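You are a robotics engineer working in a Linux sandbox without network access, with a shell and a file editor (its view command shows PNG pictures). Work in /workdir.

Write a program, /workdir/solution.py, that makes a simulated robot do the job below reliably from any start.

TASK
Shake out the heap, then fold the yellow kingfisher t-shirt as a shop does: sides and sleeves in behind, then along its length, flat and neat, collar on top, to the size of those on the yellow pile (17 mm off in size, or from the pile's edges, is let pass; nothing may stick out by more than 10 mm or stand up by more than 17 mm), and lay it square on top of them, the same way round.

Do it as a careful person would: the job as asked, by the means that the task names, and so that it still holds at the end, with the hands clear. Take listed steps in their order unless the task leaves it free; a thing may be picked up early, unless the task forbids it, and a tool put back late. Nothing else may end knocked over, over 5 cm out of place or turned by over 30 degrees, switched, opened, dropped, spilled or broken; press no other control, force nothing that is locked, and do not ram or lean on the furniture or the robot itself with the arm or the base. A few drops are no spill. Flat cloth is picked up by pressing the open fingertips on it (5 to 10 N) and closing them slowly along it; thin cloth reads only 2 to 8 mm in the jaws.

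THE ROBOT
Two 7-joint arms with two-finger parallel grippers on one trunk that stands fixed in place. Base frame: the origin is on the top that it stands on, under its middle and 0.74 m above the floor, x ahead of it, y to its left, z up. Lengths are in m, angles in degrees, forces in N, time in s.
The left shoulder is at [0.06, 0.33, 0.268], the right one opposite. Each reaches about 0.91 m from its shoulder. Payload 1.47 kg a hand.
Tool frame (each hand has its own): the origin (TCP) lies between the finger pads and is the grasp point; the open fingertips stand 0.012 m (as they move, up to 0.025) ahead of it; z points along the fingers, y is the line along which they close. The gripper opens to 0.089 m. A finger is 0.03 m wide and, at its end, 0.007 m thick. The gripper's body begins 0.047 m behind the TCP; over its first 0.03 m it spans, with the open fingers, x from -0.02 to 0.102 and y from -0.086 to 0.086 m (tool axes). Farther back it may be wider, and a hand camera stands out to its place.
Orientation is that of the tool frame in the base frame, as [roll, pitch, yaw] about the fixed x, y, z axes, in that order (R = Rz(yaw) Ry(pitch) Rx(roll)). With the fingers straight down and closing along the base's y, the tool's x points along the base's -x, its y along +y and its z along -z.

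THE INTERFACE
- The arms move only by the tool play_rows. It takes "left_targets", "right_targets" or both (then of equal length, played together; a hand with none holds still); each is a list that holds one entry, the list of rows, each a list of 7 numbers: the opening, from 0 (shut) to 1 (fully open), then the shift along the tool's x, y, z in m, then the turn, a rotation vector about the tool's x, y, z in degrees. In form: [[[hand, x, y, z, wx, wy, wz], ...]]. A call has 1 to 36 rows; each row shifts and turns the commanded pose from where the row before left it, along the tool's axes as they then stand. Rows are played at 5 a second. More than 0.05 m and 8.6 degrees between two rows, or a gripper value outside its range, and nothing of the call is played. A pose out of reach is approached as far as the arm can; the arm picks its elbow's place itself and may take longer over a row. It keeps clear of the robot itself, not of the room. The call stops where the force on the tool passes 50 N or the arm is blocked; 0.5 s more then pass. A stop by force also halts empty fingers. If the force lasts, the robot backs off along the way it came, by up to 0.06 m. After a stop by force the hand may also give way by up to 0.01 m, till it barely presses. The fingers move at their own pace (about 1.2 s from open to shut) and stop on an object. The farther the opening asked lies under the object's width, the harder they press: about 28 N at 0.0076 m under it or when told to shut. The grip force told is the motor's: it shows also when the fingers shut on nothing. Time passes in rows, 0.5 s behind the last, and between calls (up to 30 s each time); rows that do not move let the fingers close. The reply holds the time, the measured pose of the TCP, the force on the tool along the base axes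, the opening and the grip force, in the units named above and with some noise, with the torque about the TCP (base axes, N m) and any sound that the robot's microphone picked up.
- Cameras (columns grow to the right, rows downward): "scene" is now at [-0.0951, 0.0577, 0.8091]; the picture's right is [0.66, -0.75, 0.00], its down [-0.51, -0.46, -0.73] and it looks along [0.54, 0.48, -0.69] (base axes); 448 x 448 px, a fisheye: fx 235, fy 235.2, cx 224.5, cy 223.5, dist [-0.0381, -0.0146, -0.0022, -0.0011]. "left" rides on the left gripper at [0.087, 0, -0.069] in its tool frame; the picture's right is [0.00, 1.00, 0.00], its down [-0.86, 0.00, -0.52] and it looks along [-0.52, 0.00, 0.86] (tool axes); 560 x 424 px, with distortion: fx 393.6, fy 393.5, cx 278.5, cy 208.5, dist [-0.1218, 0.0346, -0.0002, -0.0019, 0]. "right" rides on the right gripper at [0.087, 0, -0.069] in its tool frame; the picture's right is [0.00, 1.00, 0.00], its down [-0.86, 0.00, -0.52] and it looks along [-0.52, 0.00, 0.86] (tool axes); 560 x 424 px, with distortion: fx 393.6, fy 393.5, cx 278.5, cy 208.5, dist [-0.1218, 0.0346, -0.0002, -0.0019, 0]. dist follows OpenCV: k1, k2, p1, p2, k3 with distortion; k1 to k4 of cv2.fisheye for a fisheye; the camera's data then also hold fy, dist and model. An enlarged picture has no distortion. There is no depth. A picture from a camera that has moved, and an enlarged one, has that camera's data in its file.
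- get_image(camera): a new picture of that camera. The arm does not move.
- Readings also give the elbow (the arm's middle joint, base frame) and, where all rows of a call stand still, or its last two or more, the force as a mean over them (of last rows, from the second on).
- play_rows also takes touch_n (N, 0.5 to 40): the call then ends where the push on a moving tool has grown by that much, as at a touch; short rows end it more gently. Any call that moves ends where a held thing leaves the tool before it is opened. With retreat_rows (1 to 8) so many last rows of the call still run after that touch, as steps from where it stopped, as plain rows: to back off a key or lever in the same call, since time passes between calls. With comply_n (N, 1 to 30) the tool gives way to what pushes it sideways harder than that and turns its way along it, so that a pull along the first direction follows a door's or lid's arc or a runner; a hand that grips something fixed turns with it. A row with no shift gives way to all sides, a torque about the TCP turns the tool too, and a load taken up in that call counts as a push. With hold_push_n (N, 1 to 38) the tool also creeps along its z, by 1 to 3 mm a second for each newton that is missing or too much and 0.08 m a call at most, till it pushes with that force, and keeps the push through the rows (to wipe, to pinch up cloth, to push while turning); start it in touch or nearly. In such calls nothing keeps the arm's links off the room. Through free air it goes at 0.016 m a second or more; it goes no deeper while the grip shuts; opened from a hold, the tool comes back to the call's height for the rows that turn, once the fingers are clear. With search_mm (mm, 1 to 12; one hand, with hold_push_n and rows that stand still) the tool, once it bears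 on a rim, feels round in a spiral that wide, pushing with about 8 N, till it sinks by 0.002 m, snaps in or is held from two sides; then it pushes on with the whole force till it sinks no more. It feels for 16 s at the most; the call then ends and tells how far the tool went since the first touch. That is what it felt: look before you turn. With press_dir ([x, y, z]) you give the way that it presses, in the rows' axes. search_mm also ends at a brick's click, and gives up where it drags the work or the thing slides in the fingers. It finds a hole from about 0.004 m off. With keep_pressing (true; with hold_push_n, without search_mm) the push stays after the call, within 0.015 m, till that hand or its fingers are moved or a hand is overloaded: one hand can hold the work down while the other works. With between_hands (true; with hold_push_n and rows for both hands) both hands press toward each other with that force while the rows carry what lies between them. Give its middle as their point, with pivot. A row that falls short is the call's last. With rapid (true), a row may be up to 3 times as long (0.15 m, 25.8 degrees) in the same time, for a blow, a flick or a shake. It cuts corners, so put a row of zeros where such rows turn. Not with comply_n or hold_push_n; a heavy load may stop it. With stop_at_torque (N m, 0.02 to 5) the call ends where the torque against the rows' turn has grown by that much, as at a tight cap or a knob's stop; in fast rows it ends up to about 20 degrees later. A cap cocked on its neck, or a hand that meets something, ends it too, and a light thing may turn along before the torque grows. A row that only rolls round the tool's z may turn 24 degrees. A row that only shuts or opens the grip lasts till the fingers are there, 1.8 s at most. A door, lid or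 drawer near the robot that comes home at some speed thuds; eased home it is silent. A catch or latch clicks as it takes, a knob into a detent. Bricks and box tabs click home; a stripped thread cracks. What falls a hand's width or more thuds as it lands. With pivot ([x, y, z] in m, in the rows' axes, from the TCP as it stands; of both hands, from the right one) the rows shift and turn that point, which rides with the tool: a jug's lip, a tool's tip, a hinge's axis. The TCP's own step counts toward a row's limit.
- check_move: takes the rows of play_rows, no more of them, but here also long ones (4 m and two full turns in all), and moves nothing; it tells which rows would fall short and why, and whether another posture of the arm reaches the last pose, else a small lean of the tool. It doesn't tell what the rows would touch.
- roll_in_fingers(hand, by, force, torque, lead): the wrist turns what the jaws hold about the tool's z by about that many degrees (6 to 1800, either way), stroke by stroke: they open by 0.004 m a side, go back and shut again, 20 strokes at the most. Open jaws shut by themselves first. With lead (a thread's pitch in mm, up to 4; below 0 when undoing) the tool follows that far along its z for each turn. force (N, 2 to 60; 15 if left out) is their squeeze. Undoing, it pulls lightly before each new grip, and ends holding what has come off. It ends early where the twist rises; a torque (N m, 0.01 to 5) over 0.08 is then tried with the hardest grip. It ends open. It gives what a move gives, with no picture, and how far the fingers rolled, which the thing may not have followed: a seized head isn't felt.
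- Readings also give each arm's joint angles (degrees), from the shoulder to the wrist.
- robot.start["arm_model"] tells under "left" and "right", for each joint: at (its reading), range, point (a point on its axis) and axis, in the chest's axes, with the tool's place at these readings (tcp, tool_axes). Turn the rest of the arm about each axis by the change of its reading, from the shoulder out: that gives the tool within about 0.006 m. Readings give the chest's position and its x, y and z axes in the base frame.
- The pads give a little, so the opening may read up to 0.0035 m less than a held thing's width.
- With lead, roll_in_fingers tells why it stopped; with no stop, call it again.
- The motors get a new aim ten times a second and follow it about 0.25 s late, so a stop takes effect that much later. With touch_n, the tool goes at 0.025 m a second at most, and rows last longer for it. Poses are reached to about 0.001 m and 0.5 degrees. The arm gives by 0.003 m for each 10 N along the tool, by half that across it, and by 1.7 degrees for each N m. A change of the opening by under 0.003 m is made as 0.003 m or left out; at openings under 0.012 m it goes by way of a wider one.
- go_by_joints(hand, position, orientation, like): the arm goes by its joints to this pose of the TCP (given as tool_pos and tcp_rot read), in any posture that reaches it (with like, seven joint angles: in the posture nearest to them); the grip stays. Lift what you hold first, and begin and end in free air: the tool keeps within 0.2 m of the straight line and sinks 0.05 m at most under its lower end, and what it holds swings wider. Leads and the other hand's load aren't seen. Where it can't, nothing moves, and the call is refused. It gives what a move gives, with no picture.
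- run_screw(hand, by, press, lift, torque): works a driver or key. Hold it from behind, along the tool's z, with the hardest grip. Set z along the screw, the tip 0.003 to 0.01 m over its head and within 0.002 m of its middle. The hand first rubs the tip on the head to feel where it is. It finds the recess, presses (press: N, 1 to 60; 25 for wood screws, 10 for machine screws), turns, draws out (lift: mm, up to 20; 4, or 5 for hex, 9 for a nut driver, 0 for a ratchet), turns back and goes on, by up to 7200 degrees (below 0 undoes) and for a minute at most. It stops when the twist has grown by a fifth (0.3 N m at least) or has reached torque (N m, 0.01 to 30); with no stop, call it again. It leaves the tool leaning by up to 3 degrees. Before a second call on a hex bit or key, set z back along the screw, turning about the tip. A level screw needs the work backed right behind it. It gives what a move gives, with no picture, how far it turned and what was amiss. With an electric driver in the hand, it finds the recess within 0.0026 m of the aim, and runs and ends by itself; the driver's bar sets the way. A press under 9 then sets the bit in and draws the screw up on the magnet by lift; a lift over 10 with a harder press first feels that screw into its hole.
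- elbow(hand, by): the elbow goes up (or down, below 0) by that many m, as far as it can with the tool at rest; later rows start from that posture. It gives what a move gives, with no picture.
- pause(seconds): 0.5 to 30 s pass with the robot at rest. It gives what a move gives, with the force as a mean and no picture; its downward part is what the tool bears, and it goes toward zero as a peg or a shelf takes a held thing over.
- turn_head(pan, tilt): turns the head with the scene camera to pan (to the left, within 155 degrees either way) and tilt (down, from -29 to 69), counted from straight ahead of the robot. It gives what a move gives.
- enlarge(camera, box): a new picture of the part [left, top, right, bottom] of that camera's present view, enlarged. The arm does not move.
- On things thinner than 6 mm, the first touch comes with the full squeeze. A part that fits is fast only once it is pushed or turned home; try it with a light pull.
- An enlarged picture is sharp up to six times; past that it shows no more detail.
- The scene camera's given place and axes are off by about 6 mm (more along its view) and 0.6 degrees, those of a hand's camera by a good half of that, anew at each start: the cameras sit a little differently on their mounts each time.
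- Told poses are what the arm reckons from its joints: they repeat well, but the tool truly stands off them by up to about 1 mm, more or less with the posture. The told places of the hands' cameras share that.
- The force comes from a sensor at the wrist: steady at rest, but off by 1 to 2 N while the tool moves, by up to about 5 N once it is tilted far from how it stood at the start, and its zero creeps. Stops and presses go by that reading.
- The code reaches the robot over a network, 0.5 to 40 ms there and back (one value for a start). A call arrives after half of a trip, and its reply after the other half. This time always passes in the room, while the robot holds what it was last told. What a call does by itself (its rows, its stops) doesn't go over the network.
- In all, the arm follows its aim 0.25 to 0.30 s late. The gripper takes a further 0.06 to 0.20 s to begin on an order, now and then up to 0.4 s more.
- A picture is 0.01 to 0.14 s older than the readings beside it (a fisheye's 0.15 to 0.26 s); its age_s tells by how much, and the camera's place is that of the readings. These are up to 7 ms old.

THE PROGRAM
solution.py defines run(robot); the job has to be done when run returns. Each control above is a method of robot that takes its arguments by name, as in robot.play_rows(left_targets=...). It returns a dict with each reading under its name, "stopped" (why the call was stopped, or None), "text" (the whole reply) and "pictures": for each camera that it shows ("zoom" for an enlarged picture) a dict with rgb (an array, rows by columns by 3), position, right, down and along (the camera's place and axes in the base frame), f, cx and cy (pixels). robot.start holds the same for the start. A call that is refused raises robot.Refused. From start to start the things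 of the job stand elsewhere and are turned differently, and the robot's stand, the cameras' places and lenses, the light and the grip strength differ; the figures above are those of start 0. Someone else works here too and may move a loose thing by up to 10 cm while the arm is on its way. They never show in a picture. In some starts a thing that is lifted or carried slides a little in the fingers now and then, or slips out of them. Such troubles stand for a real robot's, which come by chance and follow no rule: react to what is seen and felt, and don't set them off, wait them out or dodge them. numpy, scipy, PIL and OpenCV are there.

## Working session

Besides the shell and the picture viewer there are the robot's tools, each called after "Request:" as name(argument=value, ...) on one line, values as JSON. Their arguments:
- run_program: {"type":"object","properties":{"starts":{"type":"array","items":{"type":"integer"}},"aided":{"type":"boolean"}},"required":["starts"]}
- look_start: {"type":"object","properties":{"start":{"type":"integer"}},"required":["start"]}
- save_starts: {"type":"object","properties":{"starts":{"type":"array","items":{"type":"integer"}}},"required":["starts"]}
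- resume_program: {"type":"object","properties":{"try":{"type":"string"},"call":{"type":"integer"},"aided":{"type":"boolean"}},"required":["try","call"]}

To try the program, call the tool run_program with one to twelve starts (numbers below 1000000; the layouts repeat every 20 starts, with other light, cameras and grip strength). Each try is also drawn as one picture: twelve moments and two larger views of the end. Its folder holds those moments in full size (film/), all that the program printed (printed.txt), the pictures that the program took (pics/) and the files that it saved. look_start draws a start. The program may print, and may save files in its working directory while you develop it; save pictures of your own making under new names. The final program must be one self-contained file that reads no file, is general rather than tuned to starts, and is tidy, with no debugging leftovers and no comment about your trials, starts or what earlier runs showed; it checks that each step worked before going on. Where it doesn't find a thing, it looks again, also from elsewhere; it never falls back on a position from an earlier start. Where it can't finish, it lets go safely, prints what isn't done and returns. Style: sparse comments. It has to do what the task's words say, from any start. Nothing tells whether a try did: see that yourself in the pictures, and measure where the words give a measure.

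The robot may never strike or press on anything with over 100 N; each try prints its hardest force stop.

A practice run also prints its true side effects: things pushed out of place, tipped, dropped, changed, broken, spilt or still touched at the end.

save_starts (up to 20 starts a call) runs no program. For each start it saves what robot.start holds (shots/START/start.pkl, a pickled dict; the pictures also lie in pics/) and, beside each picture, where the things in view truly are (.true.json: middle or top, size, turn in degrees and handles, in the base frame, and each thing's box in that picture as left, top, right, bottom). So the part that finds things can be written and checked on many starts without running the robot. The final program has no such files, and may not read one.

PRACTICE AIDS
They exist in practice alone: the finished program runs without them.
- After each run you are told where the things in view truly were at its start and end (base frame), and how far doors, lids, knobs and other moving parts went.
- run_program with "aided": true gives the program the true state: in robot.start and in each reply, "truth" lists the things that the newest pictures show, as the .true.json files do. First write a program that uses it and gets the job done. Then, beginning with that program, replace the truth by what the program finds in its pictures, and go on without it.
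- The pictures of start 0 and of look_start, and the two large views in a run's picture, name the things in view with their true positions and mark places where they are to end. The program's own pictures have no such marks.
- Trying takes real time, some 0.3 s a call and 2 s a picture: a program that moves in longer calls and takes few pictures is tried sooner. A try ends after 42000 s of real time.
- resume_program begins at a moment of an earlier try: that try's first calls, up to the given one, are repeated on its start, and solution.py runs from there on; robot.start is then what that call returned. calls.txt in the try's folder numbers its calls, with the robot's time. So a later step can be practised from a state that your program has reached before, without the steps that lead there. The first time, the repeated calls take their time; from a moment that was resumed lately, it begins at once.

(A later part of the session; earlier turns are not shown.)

```bash
cd /workdir && sed -n 280,296p dev/job.py; sed -n 518,545p dev/job.py; cat dev/final.py
```

```text
        aside = [(0.358, y, z, 0, half, lean) for y, z, lean in ASIDE]
        turns = self.pinch(spots, abreast(lift + down + lift[1:] + (aside if abs(across - 90) < 60 else []), 90))
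        self.carry(abreast(lift, 90), turns)
        self.carry(abreast([(0.45, MIDDLE_Y, z, 90, half, 10) for z in (0.58, 0.58, 0.5, 0.58, 0.5, 0.5, 0.5)], 90), turns, 0.13, rapid=True)
        sheet = np.array([(0.46, MIDDLE_Y + y, z) for y in (-0.11, 0.11) for z in (0.08, 0.42)])
        share = print_share(self.zoom(sheet), sheet); log("print share", share)
        facing = share > 0.004
        self.carry(abreast(lift[1:] + (down if facing else aside), 90), turns); show(self, "hem laid")
        if facing:
            self.drop()
        else:
            self.release(dict.fromkeys(HANDS, 90))
            self.rise()
        return facing

    def lies_flat(self):
        """Whether the shirt lies spread and face down before the trunk, its hem nearest."""
        return ["the shirt is not square with the pile's edges"] * int(np.abs(over).max() > 0.017)

    def fold_and_stack(self):
        """After a hitch that left the shirt as it was, that step is done again; after other upsets, all of them."""
        steps = [self.spread, self.press_sleeves, lambda: self.fold_side(-1), lambda: self.fold_side(1), self.fold_up, self.stack]
        step = upsets = 0
        step = self.first  #DBG
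        while not self.stacked:
            if step > self.final: return  #DBG
            dump(self, "before %s clock %.1f" % (NAMES[step], self.last["clock"]))  #DBG
            try:
                steps[step]()
                step, self.shunned = step + 1, []
            except (Upset, self.robot.Refused) as why:
                log("UPSET in", NAMES[step], why); show(self, "upset", True); dbg_look(self, "scene")
                upsets += 1
                if upsets > RETRIES:
                    raise
                before = self.outline
                self.let_go()
                if not (isinstance(why, Hitch) and step and same_shape(before, self.survey())):
                    step = 0


def run(robot):
    folder = Folder(robot)
    try:
        folder.tune_cameras()
        folder.find_pile()
        folder.fold_and_stack()
        folder.smooth()
        faults = folder.faults()
    except (Upset, robot.Refused) as why:
        folder.let_go()
        faults = [f"the shirt is {'not smoothed' if folder.stacked else 'not folded onto the pile'}: {why}"]
    for fault in faults:
        print("Not done:", fault)
```

```bash
cd /workdir && cat dev/base.py dev/stage.py
```

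```text
import collections
import contextlib
import copy
import itertools
import math
import numpy as np
import cv2
from scipy import ndimage
from scipy.optimize import least_squares
from scipy.spatial import cKDTree
from scipy.spatial.transform import Rotation as Rot

HANDS = ("left", "right")
SIDE = {"left": 1, "right": -1}
SHOULDER = {"left": np.array([0.06, 0.33]), "right": np.array([0.06, -0.33])}
WALL_X = -0.115
TIP = 0.025
FULL = 0.0887
EYE = np.array([0.087, 0, -0.069])
EYE_AXES = np.array([[0, 1, 0], [-0.856, 0, -0.517], [-0.517, 0, 0.856]])
DOWN = np.diag([-1.0, 1.0, -1.0])
HEM_HALF = 0.158
OTHER = {"left": "right", "right": "left"}
JAW = 0.03
MIDDLE_Y = -0.012
CUFF_SLACK, HEM_SLACK = 0.004, -0.002
NARROWER = np.array([0.006, 0.011])
SKEW, SLEW = 18, 2.5
THIN, LAYERED, HEAPED, FOLDED = (3, 3), (4, 10), (8, 12), (10, 12)
RETRIES, ROUNDS = 8, 16
BOARD_RIM = 0.052
LOOKOUTS = [(0.35, 0.41), (0.35, 0.65), (0.38, -0.2), (0.36, 0.1)]
OUTWARD = [(0.26, 0.47, -20), (0.25, 0.38, -20), (0.38, 0.26, -10), (0.53, 0.19, 0), (0.49, 0.12, 0), (0.45, 0.04, 0)]
INWARD = [(0.58, 0.42, 10), (0.58, 0.3, 10), (0.4, 0.2, -10), (0.23, 0.2, -28), (0.25, 0.04, -25)]
ASIDE = [(-0.13, 0.46, 40), (-0.125, 0.33, 28), (-0.06, 0.2, 15), (0.04, 0.09, 5), (0.118, 0.042, 0)]
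SLEEVE_PATS = [(0.099, 0.022), (0.134, 0.022), (0.169, 0.022), (0.119, 0.067), (0.154, 0.067), (0.189, 0.067), (0.139, 0.112), (0.174, 0.112)]
UP, YAW = np.eye(7)[2:4]


class Upset(Exception):
    """A step did not go as it should have."""


class Unreachable(Upset):
    """No posture of the arms suits a move."""


class Hitch(Upset):
    """An upset that may have left the shirt as it was."""


class Stopped(Hitch):
    """A move ended early."""


def rz(deg):
    return Rot.from_euler("z", deg, degrees=True).as_matrix()


def about(axis, deg):
    axis = np.asarray(axis, float)
    return Rot.from_rotvec(axis / np.linalg.norm(axis) * math.radians(deg)).as_matrix()


def frame(yaw, lean_x=0.0, lean_y=0.0):
    """Tool axes: fingers down and turned by yaw, then swung toward +x and +y by the leans."""
    return Rot.from_rotvec([lean_y, -lean_x, 0], degrees=True).as_matrix() @ rz(yaw) @ DOWN


def unit(deg):
    return np.array([math.cos(math.radians(deg)), math.sin(math.radians(deg))])


def heading(v):
    return math.degrees(math.atan2(v[1], v[0]))


def lean_of(r):
    z = r[:, 2]
    return z[:2] / max(np.hypot(z[0], z[1]), 1e-9) * math.degrees(math.acos(np.clip(-z[2], -1, 1)))


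def yaw_of(r, lean):
    return heading(-((frame(0, *lean) @ DOWN).T @ r[:, 0]))


def nearest(angle, to, period=360.0):
    return angle + period * round((to - angle) / period)


class Cam:
    def __init__(self, pic, name, opening=0.0):
        self.name = name
        self.rgb = np.asarray(pic["rgb"])
        self.pos = np.array(pic["position"], float)
        u, _, vt = np.linalg.svd(np.array([pic["right"], pic["down"], pic["along"]], float))
        self.R = u @ vt
        self.f = np.array([pic["f"], pic.get("fy", pic["f"])], float)
        self.c = np.array([pic["cx"], pic["cy"]], float)
        self.model = pic.get("model")
        self.dist = np.array(pic.get("dist", [0] * 5), float)
        self.clear = np.ones(self.rgb.shape[:2], np.uint8)
        if name != "scene":
            self.hide_fingers(opening)

    def hide_fingers(self, opening):
        tip = TIP - 0.013 * (opening / FULL) ** 3 + 0.003
        for s in (1, -1):
            box = [[x, s * (opening / 2 + y), z] for x in (-0.03, 0.017)
                   for y, z in ((-0.003, tip), (0.011, tip), (-0.003, -0.035), (0.035, -0.02), (0.045, -0.035))]
            px = self.project(self.pos + (np.array(box) - EYE) @ EYE_AXES.T @ self.R)
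            cv2.fillConvexPoly(self.clear, cv2.convexHull(px.round().astype(np.int32)), 0)

    def corrected(self, fix):
        """fix: shift (m) and turn (rad) of the mount, in camera axes for a hand and base axes for the head."""
        axes = np.eye(3) if self.name == "scene" else self.R.T
        cam = copy.copy(self)
        cam.pos = self.pos + axes @ fix[:3]
        cam.R = self.R @ Rot.from_rotvec(axes @ fix[3:]).as_matrix().T
        return cam

    def project(self, pts):
        q = (np.asarray(pts, float) - self.pos) @ self.R.T
        k = self.dist
        z = np.maximum(q[..., 2], 1e-6)
        x, y = q[..., 0] / z, q[..., 1] / z
        r2 = x * x + y * y
        if self.model == "fisheye":
            r = np.sqrt(r2) + 1e-12
            t = np.arctan(r)
            s = t * (1 + k[0] * t**2 + k[1] * t**4 + k[2] * t**6 + k[3] * t**8) / r
            u, v = x * s, y * s
        else:
            r2 = np.minimum(r2, 2.0)
            s = 1 + k[0] * r2 + k[1] * r2**2 + k[4] * r2**3
            u = x * s + 2 * k[2] * x * y + k[3] * (r2 + 2 * x * x)
            v = y * s + k[2] * (r2 + 2 * y * y) + 2 * k[3] * x * y
        return np.stack([u, v], -1) * self.f + self.c

    def rays(self, px):
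        px = np.asarray(px, float).reshape(-1, 1, 2)
        K = np.array([[self.f[0], 0, self.c[0]], [0, self.f[1], self.c[1]], [0, 0, 1]])
        if self.model == "fisheye":
            n = cv2.fisheye.undistortPoints(px, K, self.dist[:4])
        else:
            n = cv2.undistortPointsIter(px, K, self.dist, None, None, (3, 20, 1e-9))
        d = np.c_[n.reshape(-1, 2), np.ones(len(px))] @ self.R
        return d / np.linalg.norm(d, axis=1, keepdims=True)

    def on_plane(self, px, z=0.0):
        d = self.rays(px)
        return self.pos + d * ((z - self.pos[2]) / d[:, 2])[:, None]


class Bot:
    """A hand's pose is [x, y, z, yaw, lean_x, lean_y, grip]; its yaw runs on without wrapping."""

    def __init__(self, robot):
        self.robot = robot
        self.last = dict(robot.start)
        chest = np.array(self.last["chest position"], float)
        self.arms = {h: Arm(h, self.last.get("arm_model", MODEL)[h], chest) for h in HANDS}
        self.grip, self.aim, self.head = {}, {}, None
        self.twists, self.shunned = dict.fromkeys(HANDS, np.inf), []
        self.fix = {name: np.zeros(6) for name in ("scene", *HANDS)}
        for h in HANDS:
            g = self.opening(h) / FULL
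            self.grip[h] = min(g, 1.0) if g > 0.2 else 0.0

    def pos(self, h):
        return np.array(self.last[h + "_tool_pos"], float)

    def rot(self, h):
        return Rot.from_euler("xyz", self.last[h + "_tcp_rot"], degrees=True).as_matrix()

    def force(self, h):
        return np.array(self.last[h + "_ft_force"], float)

    def opening(self, h):
        return float(self.last[h + "_opening"])

    def pose(self, h):
        """Where the hand is; while it is pushed off its aim, that aim."""
        aim = self.aim.get(h)
        if aim is not None and np.linalg.norm(self.force(h)) > 2 and np.linalg.norm(aim[:3] - self.pos(h)) < 0.01:
            return aim.copy()
        p, r = self.pos(h), self.rot(h)
        lean = lean_of(r)
        mid = heading(p[:2] - SHOULDER[h]) + 180 + SIDE[h] * self.last[h + "_joint angles"][6]
        return np.array([*p, nearest(yaw_of(r, lean), mid), *lean, self.grip[h]])

    def take(self, reply):
        self.last.update(reply)
        return reply

    def play(self, paths, **opts):
        """paths: hand -> poses, one a row."""
        n = max(map(len, paths.values()))
        paths = {h: [self.pose(h), *p] + [p[-1]] * (n - len(p)) for h, p in paths.items()}
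        for h, path in paths.items():
            elbow = self.arms[h].follow(np.array([self.last[h + "_joint angles"]]), path, [0])[1][0, :, Arm.ELBOW, 0]
            if elbow.min() < min(WALL_X - 0.01, elbow[0] - 0.003):
                log("ELBOW", h, elbow.round(3))
                raise Upset("the elbow would come too near the wall")
        for i in range(0, n, 36):
            args = {}
            for h, path in paths.items():
                rows = []
                for a, b in zip(path[i:i + 36], path[i + 1:i + 37]):
                    r = frame(*a[3:6])
                    turn = Rot.from_matrix(r.T @ frame(*b[3:6])).as_rotvec(degrees=True)
                    rows.append([float(v) for v in (np.clip(b[6], 0, 1), *r.T @ (b[:3] - a[:3]), *turn)])
                args[h + "_targets"] = [rows]
                self.grip[h], self.aim[h] = rows[-1][0], np.array(b)
            reply = self.take(self.robot.play_rows(**args, **opts))
            short = max(np.linalg.norm(self.aim[h][:3] - self.pos(h)) for h in paths)
            if short > 0.008 and not reply["stopped"]: log("SHORT", round(short, 3), [l for l in reply["text"].split("\n") if "reach" in l])  #DBG
            if reply["stopped"] or short > 0.025:
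                self.aim = {}
                if "blocked" in (reply["stopped"] or "blocked"):
                    self.shunned.append(dict(self.twists))
                log("STOPPED", reply["text"])
                raise Stopped(f"a move ended early ({reply['stopped'] or 'it fell short'})")

    def route(self, goals, step=0.048, turn=8.2, start=None):
        """Rows through the goals (hand -> pose or list of poses; nan keeps a value), the hands in step."""
        goals = {h: np.atleast_2d(np.array(g, float)) for h, g in goals.items()}
        now = start or {h: self.pose(h) for h in goals}
        paths = {h: [] for h in goals}
        for k in range(max(map(len, goals.values()))):
            nxt, n = {}, 1
            for h, g in goals.items():
                g = g[min(k, len(g) - 1)]
                nxt[h] = np.where(np.isnan(g), now[h], g)
                d = nxt[h] - now[h]
                swing = math.hypot(abs(d[3]) + 0.3 * np.hypot(d[4], d[5]) * (abs(d[3]) > 5), np.hypot(d[4], d[5]))
                n = max(n, math.ceil(np.linalg.norm(d[:3]) / step), math.ceil(swing / turn))
            for h in goals:
                paths[h] += [now[h] + (nxt[h] - now[h]) * t / n for t in range(1, n + 1)]
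            now = nxt
        return paths

    def go(self, goals, step=0.048, turn=8.2, wait=0, **opts):
        paths = self.route(goals, step, turn)
        self.play({h: p + [p[-1]] * wait for h, p in paths.items()}, **opts)

    def jump(self, h, pose, q):
        angles = Rot.from_matrix(frame(*pose[3:6])).as_euler("xyz", degrees=True)
        return self.take(self.robot.go_by_joints(hand=h, position=pose[:3].tolist(), orientation=angles.tolist(),
                                                 like=np.asarray(q, float).tolist()))

    def plan(self, goals, flips=(0, 180)):
        goals = {h: np.array(g, float) for h, g in goals.items()}
        rows = self.route(goals, 0.04, 10, start={h: g[0] for h, g in goals.items()})
        rows = {h: [goals[h][0]] + r for h, r in rows.items()}
        return choose_postures(self.arms, rows, flips, self.shunned)

    def jumps(self, places):
        """places: hand -> pose and posture. Each arm goes by its joints as soon as the other is out of its way."""
        todo = list(places) * 2
        while todo:
            h = todo.pop(0)
            try:
                self.jump(h, *places[h])
                todo = [k for k in todo if k != h]
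            except self.robot.Refused as why:
                log("REFUSED", h, why)
                if h not in todo:
                    self.go({h: places[h][0]})

    def stage(self, goals, flips=(0, 180)):
        """Goes to the first of the goals in postures that suit them all; gives the turn to add to their yaws."""
        choice, room = self.plan(goals, flips)
        log("stage room %.3f" % room, {h: (q.round().tolist(), t) for h, (q, t) in choice.items()})
        if room < -0.02:
            raise Unreachable("the shirt lies out of the arms' reach")
        self.twists = {h: choice[h][0][2] if h in choice else np.inf for h in HANDS}
        self.jumps({h: (goals[h][0] + YAW * turn, q) for h, (q, turn) in choice.items()})
        return {h: 180 * round((self.pose(h)[3] - goals[h][0][3]) / 180) for h in goals}

    def park(self, hands=HANDS):
        rest = {h: P([0.40, 0.47 * SIDE[h]], 0.3, 180, (0, 0)) for h in hands}
        away = [h for h in hands if np.linalg.norm(self.pos(h) - rest[h][:3]) > 0.02]
        away.sort(key=lambda h: -SIDE[h] * self.pos(h)[1])
        self.jumps({h: (rest[h], [-22, -20, 0, 125, 0, 75, -22]) for h in away})

    def look(self, name):
        pic = self.robot.get_image(camera=name)["pictures"][name]
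        return Cam(pic, name, self.opening(name) if name in HANDS else 0).corrected(self.fix[name])

    def zoom(self, points):
        """The head camera's enlarged picture of these places."""
        px = self.head.corrected(self.fix["scene"]).project(points)
        full = min(self.head.rgb.shape[:2])
        size = np.clip(np.ptp(px, axis=0).max() + 16, full / 5, full)
        corner = np.clip((px.min(0) + px.max(0) - size) / 2, 0, full - size)
        box = [int(c) for c in (*corner, *corner + size)]
        return Cam(self.robot.enlarge(camera="scene", box=box)["pictures"]["zoom"], "scene").corrected(self.fix["scene"])


def P(xy=(np.nan, np.nan), z=np.nan, yaw=np.nan, lean=(np.nan, np.nan), grip=np.nan):
    return np.array([xy[0], xy[1], z, yaw, lean[0], lean[1], grip], float)


def choose_postures(arms, rows, flips, shunned):
    """Start posture and half turn of the wrist for each hand that leave most room along the rows."""
    options = {}
    for h, path in rows.items():
        mid = heading(path[0][:2] - SHOULDER[h]) + 180
        turns = sorted({nearest(path[0][3] + f, mid) - path[0][3] for f in flips})
        turn, twist = np.array([(f, t) for f in turns for t in (-50, -25, 0, 25, 50, 75)], float).T
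        q = arms[h].postures(path[0], path[0][3] + turn, twist)
        room, track = arms[h].follow(q, path, turn)
        cost = 1e-4 * np.abs(twist - 10) + 3e-5 * np.abs(q[:, 6]) + sum(0.015 * (np.abs(twist - t[h]) < 13) for t in shunned)
        options[h] = (q, turn, room, track, cost)
    if len(rows) == 1:
        (h, (q, turn, room, _, cost)), = options.items()
        i = int(np.argmax(np.minimum(room, 0.04) - cost))
        return {h: (q[i], turn[i])}, room[i]
    a, b = options["left"], options["right"]
    gaps = np.array([np.linalg.norm(track[None, :, :, None] - b[3][:, :, None], axis=-1).min(1) for track in a[3]])
    gaps -= Arm.RADII[:, None] + Arm.RADII
    fore = slice(Arm.ELBOW, Arm.HAND)
    links = np.minimum(gaps[:, :, fore].min((2, 3)), gaps[..., fore].min((2, 3)))
    rooms = np.array(np.broadcast_arrays(a[2][:, None], b[2][None], gaps.min((2, 3))))
    score = np.minimum(rooms.min(0), 0.03) + 0.5 * (np.minimum(rooms, 0.04).sum(0) + np.minimum(links, 0.065)) - a[4][:, None] - b[4][None]
    i, j = np.unravel_index(np.argmax(score), score.shape)
    log("   rooms", rooms[:, i, j].round(3), "links", links[i, j].round(3))
    return {"left": (a[0][i], a[1][i]), "right": (b[0][j], b[1][j])}, rooms[:, i, j].min()
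```

```bash
cd /workdir && cat dev/see.py; cat tmp/t62.py; cat tmp/ev.py; cat dev/sum.sh
```

```text
CELL = 0.001
CORNER = np.array([0.0, -0.5])
CELLS = (700, 1200)
GRID = np.stack(np.indices(CELLS), -1) * CELL + CORNER


def plan_view(cam, image, z=0.0):
    """The image as it would look from straight above if all lay at height z, and where it is known."""
    coarse = np.stack(np.indices((CELLS[0] // 10 + 1, CELLS[1] // 10 + 1)), -1) * 10 * CELL + CORNER
    uv = cam.project(np.dstack([coarse, np.full(coarse.shape[:2], z)])).astype(np.float32)
    at = (np.indices(CELLS) / 10).astype(np.float32)
    uv = np.dstack([ndimage.map_coordinates(uv[..., k], at, order=1) for k in (0, 1)])
    flat, known = (cv2.remap(a.astype(np.float32), uv, None, cv2.INTER_LINEAR) for a in (image, cam.clear))
    return flat, known > 0.99


def table_texture(cam):
    rgb, known = plan_view(cam, cam.rgb)
    soft = cv2.GaussianBlur(rgb, (0, 0), 2) + 4
    tint = soft / soft.sum(2, keepdims=True)
    near = known & (GRID[..., 0] < 0.5)
    yellow = yellowness(soft)
    plain = near & (yellow < np.median(yellow[near]))
    bare = known & (np.linalg.norm(tint - np.median(tint[plain], 0), axis=2) < 0.06)
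    grey = np.log(rgb.mean(2) + 8)
    detail = cv2.GaussianBlur(grey, (0, 0), 1.5) - cv2.GaussianBlur(grey, (0, 0), 7)
    return detail * bare, ndimage.minimum_filter(bare, 65)


def matches(a, b, half=24, reach=24):
    """Places where two cameras show the same patch of the table."""
    (da, good_a), (db, good_b) = a, b
    out = []
    for i in range(60, 540, 25):
        for j in range(60, CELLS[1] - 60, 25):
            if not (good_a[i, j] and good_b[i, j]):
                continue
            wide = half + reach
            score = cv2.matchTemplate(db[i - wide:i + wide + 1, j - wide:j + wide + 1],
                                      da[i - half:i + half + 1, j - half:j + half + 1], cv2.TM_CCOEFF_NORMED)
            k, m = np.unravel_index(np.argmax(score), score.shape)
            if score[k, m] < 0.6 or not (0 < k < 2 * reach and 0 < m < 2 * reach):
                continue
            fine = [0.5 * (s[0] - s[2]) / (s[0] - 2 * s[1] + s[2] - 1e-9) for s in (score[k - 1:k + 2, m], score[k, m - 1:m + 2])]
            out.append([GRID[i, j], GRID[i, j] + (np.array([k, m]) - reach + fine) * CELL])
    return np.array(out).reshape(-1, 2, 2)


def calibrate(cams):
    """Corrections of the camera mounts that make all views of the table agree."""
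    names = ("scene", *HANDS)
    textures = [table_texture(c) for c in cams]
    pairs = []
    for i, j in zip(*np.triu_indices(len(cams), 1)):
        found = matches(textures[i], textures[j]) if cams[j].name != "scene" else []
        if len(found):
            pairs.append([(cams[k], np.c_[found[:, n], np.zeros(len(found))] - cams[k].pos) for n, k in enumerate((i, j))])
    spread = np.outer([1, 0.6, 0.6], [0.006] * 3 + [0.01] * 3)

    def landing(cam, rays, fixes):
        true = cam.corrected(fixes[names.index(cam.name)])
        d = rays @ cam.R.T @ true.R
        return true.pos[:2] - d[:, :2] * (true.pos[2] / d[:, 2:])

    def misfit(x):
        fixes = x.reshape(3, 6) * spread
        return np.concatenate([x] + [(landing(*a, fixes) - landing(*b, fixes)).ravel() / 0.001 for a, b in pairs])

    x = least_squares(misfit, np.zeros(18), loss="soft_l1").x
    fit = least_squares(misfit, x, loss="cauchy")
    log("calibration", len(fit.fun) // 2, "median mm", np.median(np.abs(fit.fun[18:])).round(2), fit.x.round(1))
    return dict(zip(names, fit.x.reshape(3, 6) * spread))


def yellowness(rgb):
    r, g, b = np.moveaxis(np.asarray(rgb, np.float32), -1, 0)
    return (np.minimum(r, g) - b) / (np.maximum(r, g) + 6)


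def yellow(cam):
    """Above 0 where the picture shows the shirts' colour, in light, in shade or in glare."""
    r, g, b = np.moveaxis(cv2.GaussianBlur(cam.rgb.astype(np.float32), (0, 0), 0.6), -1, 0)
    depth = g - b - 0.6 * np.abs(r - g)
    purity = depth / (g + 6)
    sure = (purity > 0.42) & (depth > 35)
    usual, tone = (np.percentile(depth[sure], 70), np.median(purity[sure])) if sure.sum() > 200 else (150, 0.55)
    lit = np.minimum(depth / usual - 0.5, np.maximum(purity - tone + 0.22, (g - 200) / 100))
    shaded = np.minimum(purity - np.clip(tone - 0.14, 0.36, 0.46), depth / usual - 0.35)
    glare = np.min([g - 230, g - b - 30, 0.35 * (g - b) - (r - g)], 0) / 100 - (cam.name != "scene")
    return np.max([lit, shaded, glare], 0)


def blue(cam, tail=False):
    """Where the picture shows the bird's blue, or just the teal of its tail."""
    r, g, b = np.moveaxis(cv2.GaussianBlur(cam.rgb.astype(np.float32), (0, 0), 1), -1, 0)
    if tail:
        return (r < 0.6 * g) & (b > 0.75 * g) & (b < 1.12 * g) & (g > 45)
    return (b > 1.3 * r) & (b > g) & (b > 60)


def share_of(mask, cam, points):
    inside = np.zeros(mask.shape, np.uint8)
    cv2.fillConvexPoly(inside, cv2.convexHull(cam.project(points).round().astype(np.int32)), 1)
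    return mask[inside > 0].mean()


def print_share(cam, points, tail=False):
    return share_of(blue(cam, tail), cam, points)


def cloth_share(cam, points):
    return share_of(yellowness(cv2.GaussianBlur(cam.rgb, (0, 0), 1.5)) > 0.4, cam, points)


def blobs(mask, least=0.004):
    """Outlines of the mask's parts in m, the largest first."""
    mask = cv2.morphologyEx(mask.astype(np.uint8), cv2.MORPH_OPEN, np.ones((3, 3), np.uint8))
    mask = cv2.morphologyEx(mask, cv2.MORPH_CLOSE, cv2.getStructuringElement(cv2.MORPH_ELLIPSE, (9, 9)))
    found = cv2.findContours(mask, cv2.RETR_EXTERNAL, cv2.CHAIN_APPROX_NONE)[0]
    found = sorted((c for c in found if cv2.contourArea(c) * CELL**2 > least), key=cv2.contourArea, reverse=True)
    return [c[:, 0, ::-1] * CELL + CORNER for c in found]


def cells(points):
    return tuple(np.round((points - CORNER) / CELL).astype(int).T)


def filled(outline, grow=0.0):
    mask = np.zeros(CELLS, np.uint8)
    pts = np.round((outline - CORNER) / CELL).astype(np.int32)[:, ::-1].copy()
    cv2.fillPoly(mask, [pts], 1)
    if grow:
        cv2.polylines(mask, [pts], True, int(grow > 0), int(2 * abs(grow) / CELL))
    return mask > 0


def hull(points):
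    corners = cv2.convexHull(points.astype(np.float32))[:, 0]
    return np.vstack([np.linspace(a, b, int(np.linalg.norm(b - a) / CELL) + 1, endpoint=False)
                      for a, b in zip(corners, np.roll(corners, -1, 0))])


def raised(points, z):
    return np.c_[points, np.full(len(points), z)]


def cloth_mask(cam, z):
    score, known = plan_view(cam, yellow(cam), z)
    return (score > 0) & known


def on_board(cam, outline, z):
    rgb, known = plan_view(cam, cam.rgb, z)
    ring = rgb[filled(outline, 0.015) & ~filled(outline, 0.005) & known]
    return len(ring) > 0 and np.mean(ring[:, 0] > 0.97 * ring[:, 1]) > 0.5


def bare_share(cam, region, z):
    """How much of the region shows a colour other than the shirts'."""
    rgb, known = plan_view(cam, cam.rgb, z)
    bare = ~cloth_mask(cam, z) & (np.ptp(rgb, axis=2) > 0.15 * rgb.max(2)) & (rgb.max(2) > 45)
    return (bare & region & known).sum() / max((region & known).sum(), 1)


def same_shape(a, b):
    """Whether two outlines differ by little more than a shift and a turn."""
    a, b = (o - GRID[filled(o)].mean(0) for o in (hull(a), hull(b)))
    turned = [Frame((0, 0), angle).of(a) for angle in range(-30, 31, 2)]
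    return min(max(cKDTree(p).query(q)[0].max() for p, q in ((t, b), (b, t))) for t in turned) < 0.018


def height_of(top, other, outline, z):
    """Height at which two cameras agree best on what the first shows inside the outline."""
    px = top.project(raised(GRID[filled(outline, -0.015)][::7], z))
    tints = [cv2.GaussianBlur(yellowness(c.rgb), (0, 0), 1) for c in (top, other)]

    def sample(k, at):
        return ndimage.map_coordinates(tints[k], at.T[::-1], order=1, mode="nearest")

    heights = np.arange(0.0, 0.15, 0.001)
    fits = [np.corrcoef(sample(0, px), sample(1, other.project(top.on_plane(px, h))))[0, 1] for h in heights]
    log("height", heights[np.argmax(fits)], max(fits))
    return heights[np.argmax(fits)]


class Frame:
    """Axes on the table: u along the angle, v to its left."""

    def __init__(self, origin, angle):
        self.origin, self.angle = np.array(origin, float), angle
        self.U, self.V = unit(angle), unit(angle + 90)

    def at(self, u, v):
        return self.origin + u * self.U + v * self.V

    def of(self, xy):
        return (np.asarray(xy) - self.origin) @ np.array([self.U, self.V]).T


def edge_line(uv, side, low, high):
    """Slope and offset of the outline's left (1) or right (-1) edge between two values of u."""
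    u = np.arange(low, high, 0.004)
    v = np.array([side * (side * uv[np.abs(uv[:, 0] - at) < 0.002, 1]).max(initial=-1) for at in u])
    keep = np.abs(v) < 1
    if keep.sum() < 4:
        raise Upset("the shirt does not have the expected outline")
    for _ in range(3):
        line = np.polyfit(u[keep], v[keep], 1)
        off = np.abs(np.polyval(line, u) - v)
        keep = off <= max(0.0015, np.percentile(off, 70))
    return line


def folded_shirt(cam, outline, z):
    """Middle and axis (from the collar to the fold, where the bird lies), length and width of a folded shirt."""
    middle, (a, b), angle = cv2.minAreaRect(outline.astype(np.float32))
    f = Frame(middle, nearest(angle + 90 * (b > a), 0, 180))
    bird = GRID[filled(outline) & (plan_view(cam, blue(cam), z)[0] > 0.5)]
    f = Frame(middle, f.angle + 180 * (f.of(bird)[:, 0].sum() < 0))
    uv = f.of(outline)
    slopes = [edge_line(uv, s, -0.075, 0.085)[0] for s in (1, -1)] + [-edge_line(uv[:, ::-1], 1, -0.07, 0.07)[0]]
    f = Frame(middle, nearest(f.angle + math.degrees(np.median(slopes)), 0))
    uv = f.of(outline)
    left, right = (edge_line(uv, s, -0.075, 0.085)[1] for s in (1, -1))
    fold, tips = edge_line(uv[:, ::-1], 1, -0.07, 0.07)[1], uv[:, 0].min()
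    return Frame(f.at((fold + tips) / 2, (left + right) / 2), f.angle), fold - tips, left - right


def edge_at(uv, side, u, reach=0.01):
    return np.polyval(edge_line(uv, side, u - reach, u + reach + 1e-6), u)


def corners_of(outline, reach=25, widest=128):
    """Indices of the outline's outward corners."""
    back, ahead = (np.roll(outline, k, 0) - outline for k in (reach, -reach))
    turn = back[:, 0] * ahead[:, 1] - back[:, 1] * ahead[:, 0]
    angle = np.degrees(np.arctan2(np.abs(turn), (back * ahead).sum(1)))
    angle[~filled(outline)[cells(outline + (back + ahead) / 3)]] = 180
    angle += 1e-6 * np.arange(len(angle))
    return np.flatnonzero((angle < widest) & (angle == ndimage.minimum_filter1d(angle, 2 * reach, mode="wrap")))


def find_hem(outline):
    """Frame at the middle of a straight edge as long as the hem, with u into the cloth, and half its length."""
    inside = GRID[filled(outline)][::5]
    best, found = 0.26, None
    for a, b in itertools.permutations(outline[np.union1d(corners_of(outline), corners_of(outline, 45))], 2):
        half = np.linalg.norm(a - b) / 2
        if not 0.85 < half / HEM_HALF < 1.08:
            continue
        f = Frame((a + b) / 2, heading(a - b) - 90)
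        u, v = f.of(inside).T
        band = (u > 0) & (u < 0.07) & (np.abs(v) < half)
        stray = (u < 0.07) & (np.abs(v) < half + 0.08) & ~band
        misfit = abs(1 - (band.sum() - stray.sum()) * 5 * CELL**2 / (0.14 * half)) + abs(1 - half / HEM_HALF)
        if misfit < best:
            best, found = misfit, (f, half)
    log("hem misfit", round(best, 2))
    return found


def body_of(outline, upto):
    """Frame at the middle of the near edge, along the sides as far as u = upto; the width and the length."""
    f = Frame((outline[:, 0].min(), outline[:, 1].mean()), 0)
    for _ in range(3):
        left, right = (edge_line(f.of(outline), s, 0.025, upto) for s in (1, -1))
        f = Frame(f.at(0, (left[1] + right[1]) / 2), f.angle + math.degrees(math.atan((left[0] + right[0]) / 2)))
        width = np.polyval(left - right, upto / 2)
        f = Frame(f.at(edge_at(f.of(outline)[:, ::-1], -1, 0, 0.4 * width), 0), f.angle)
    return f, width, f.of(outline)[:, 0].max()


def far_ends(outline, clearance, hem, kept):
    """Two corners for the left and the right hand, each with the heading into the cloth.

    These are the cuffs if the hem is known; else the corner at the place `kept` and the one that hung
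    lowest, which lies farthest ahead or behind; else those farthest apart.
    """
    points = outline[::3]
    worth = np.zeros(len(points))
    worth[corners_of(outline, 15, 135) // 3] = 0.03
    worth[corners_of(outline, 25, 115) // 3] = 0.07
    worth = ndimage.maximum_filter1d(worth, 7, mode="wrap") - (points[:, 0] > 0.535) - (points[:, 0] < 0.12)
    worth -= clearance(points) < 0.025
    left, right = (worth - (np.linalg.norm(points - SHOULDER[h], axis=1) < 0.25) for h in HANDS)
    apart = points[:, None] - points
    score = np.linalg.norm(apart, axis=2)
    if hem:
        score = np.abs(apart @ hem[0].V)
    elif kept is not None:
        pair = np.abs(points[:, :1] - kept[0]) - np.linalg.norm(points - kept, axis=1)
        score = np.maximum(pair, pair.T) - (score < 0.17)
    score += left[:, None] + right - (apart @ unit(80) < 0)
    inside = GRID[filled(outline)]
    ends = points[list(np.unravel_index(np.argmax(score), score.shape))]
    return [(p, heading(inside[np.linalg.norm(inside - p, axis=1) < 0.035].mean(0) - p)) for p in ends]
import sys; sys.path.insert(0,'/workdir/tmp')
from ev import *
run=sys.argv[1].replace('runs/','')
ims=[]
for f in pics(run):
    if f.endswith('zoom.png') and num(f)>int(sys.argv[2]):
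        im=cv2.imread(f); im=cv2.resize(im,(400,400)); cv2.putText(im,str(num(f)),(4,24),0,0.8,(0,0,255),2); ims.append(im)
mont.mont(ims[:20],'/workdir/tmp/m.jpg',5,340,340)
import sys,os,glob,json,pickle,cv2,numpy as np,types; sys.path.insert(0,'/workdir/dev')
import mont
from mock import pic
m=types.ModuleType('x'); exec(open('/workdir/tmp/final_043.py').read(),m.__dict__)
PILES=((0.368, 0.393, -4.0),(0.341, 0.427, 6.0),(0.366, 0.402, 5.0),(0.34, 0.417, 14.0),(0.34, 0.399, -6.0),(0.339, 0.43, 5.0),(0.358, 0.394, -4.0),(0.362, 0.412, 0.0),(0.351, 0.397, -3.0),(0.334, 0.427, 6.0),(0.334, 0.391, -6.0),(0.334, 0.404, -1.0),(0.358, 0.388, -2.0),(0.338, 0.424, 4.0),(0.337, 0.412, -9.0),(0.354, 0.395, 5.0),(0.35, 0.413, -7.0),(0.337, 0.408, 1.0),(0.335, 0.392, 7.0),(0.339, 0.413, 1.0))
def num(s): return int(os.path.basename(s).split('_')[0])
def pics(run): return sorted(glob.glob('/workdir/runs/%s/pics/*.png'%run),key=num)
def name(f): n=f[:-4].split('_')[-1]; return {'zoom':'scene'}.get(n,n)
def fixes(run):
    c='/workdir/runs/%s/fix.pkl'%run
    if not os.path.exists(c):
        fs=[f for f in pics(run) if num(f)>0]; i=[k for k,f in enumerate(fs) if f.endswith('zoom.png')][0]
        pickle.dump(m.calibrate([m.Cam(pic(f),name(f),0.0887) for f in fs[i:i+6]]),open(c,'wb'))
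    return pickle.load(open(c,'rb'))
def cam(run,f,op=0.0887):
    if isinstance(f,int): f=[g for g in pics(run) if num(g)==f][0]
    return m.Cam(pic(f),name(f),op).corrected(fixes(run)[name(f)])
def pile(run):
    p=PILES[int(run.split('start')[1])%20]; return m.Frame(p[:2],p[2])
def plan(c,z,box=(40,620,200,800)):
    rgb,_=m.plan_view(c,c.rgb,z); return np.ascontiguousarray(rgb[box[0]:box[1],box[2]:box[3],::-1].astype(np.uint8)[::-1,::-1])
if __name__=='__main__':
    ims=[]
    for run in sys.argv[1:]:
        run=run.replace('runs/','').strip('/'); f=pile(run)
        tops=[s for s in pics(run) if s.endswith('left.png') and json.load(open(s[:-3]+'json'))['along'][2]<-0.97 and abs(json.load(open(s[:-3]+'json'))['position'][1]-f.origin[1])<0.03]
        z=0.068; c=cam(run,tops[-1])
        o=[o for o in m.blobs(m.cloth_mask(c,z),0.01) if np.linalg.norm(o.mean(0)-f.origin)<0.1][0]
        uv=f.of(o); w=[round(1000*(m.edge_at(uv,1,u)-m.edge_at(uv,-1,u))) for u in (-0.075,-0.04,0,0.04,0.09)]
        print(run,'pic',num(tops[-1]),'u %4.0f %4.0f v %4.0f %4.0f W %3.0f L %3.0f %s'%(*(1000*np.r_[uv[:,0].min(),uv[:,0].max(),uv[:,1].min(),uv[:,1].max(),np.ptp(uv[:,1]),np.ptp(uv[:,0])]),w),open('/workdir/runs/%s/printed.txt'%run).read().strip())
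        u,v=np.meshgrid(np.arange(0.15,-0.15,-0.0005),np.arange(0.14,-0.14,-0.0005),indexing='ij')
        pts=np.dstack([f.origin+u[...,None]*f.U+v[...,None]*f.V,np.full(u.shape,z)])
        im=np.ascontiguousarray(cv2.remap(c.rgb,c.project(pts).astype(np.float32),None,cv2.INTER_LINEAR)[:,:,::-1])
        cv2.rectangle(im,(280-189,300-229),(280+189,300+229),(0,0,255),1); cv2.putText(im,run,(4,24),0,0.8,(0,0,0),2)
        ims.append(im)
    mont.mont(ims,'/workdir/tmp/m.jpg',3 if len(ims)<=6 else 4,448,480)
#!/bin/sh
# short log
for d in "$@"; do echo "=== $d"; grep -v "^STATE" $d/log.txt | grep -vE "^    [lr] |rooms|^stage room 0.(0[1-9]|1|00[4-9])|^    T|^(left|right)_|chest|head pan|joints allow|## (pressed|shut|survey|patted|drawn|half|folded|collar|laid|lifted|released|end)|^calib|^ *-?[0-9.]+ .*\]$|^height|^\[\{|^held|^hem now|^before crease|misfit 0.3|^wood scene 0.[01]|^clearance 0.[1-9]|## felt" | sed -E 's/ real=[0-9]+//; s/\{.left.: \(\[.*//' | uniq | cut -c1-230; done
```

```bash
cd /workdir && python3 tmp/t62.py 049_start723 20 && cat runs/049_start723/calls.txt | cut -c1-140 | sed -n 1,200p | awk 'NR%1==0' | head -190 | cut -c1-60 | paste - - - | column -t -s$'\t' | head -70
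```

```text
bash: column: command not found
```

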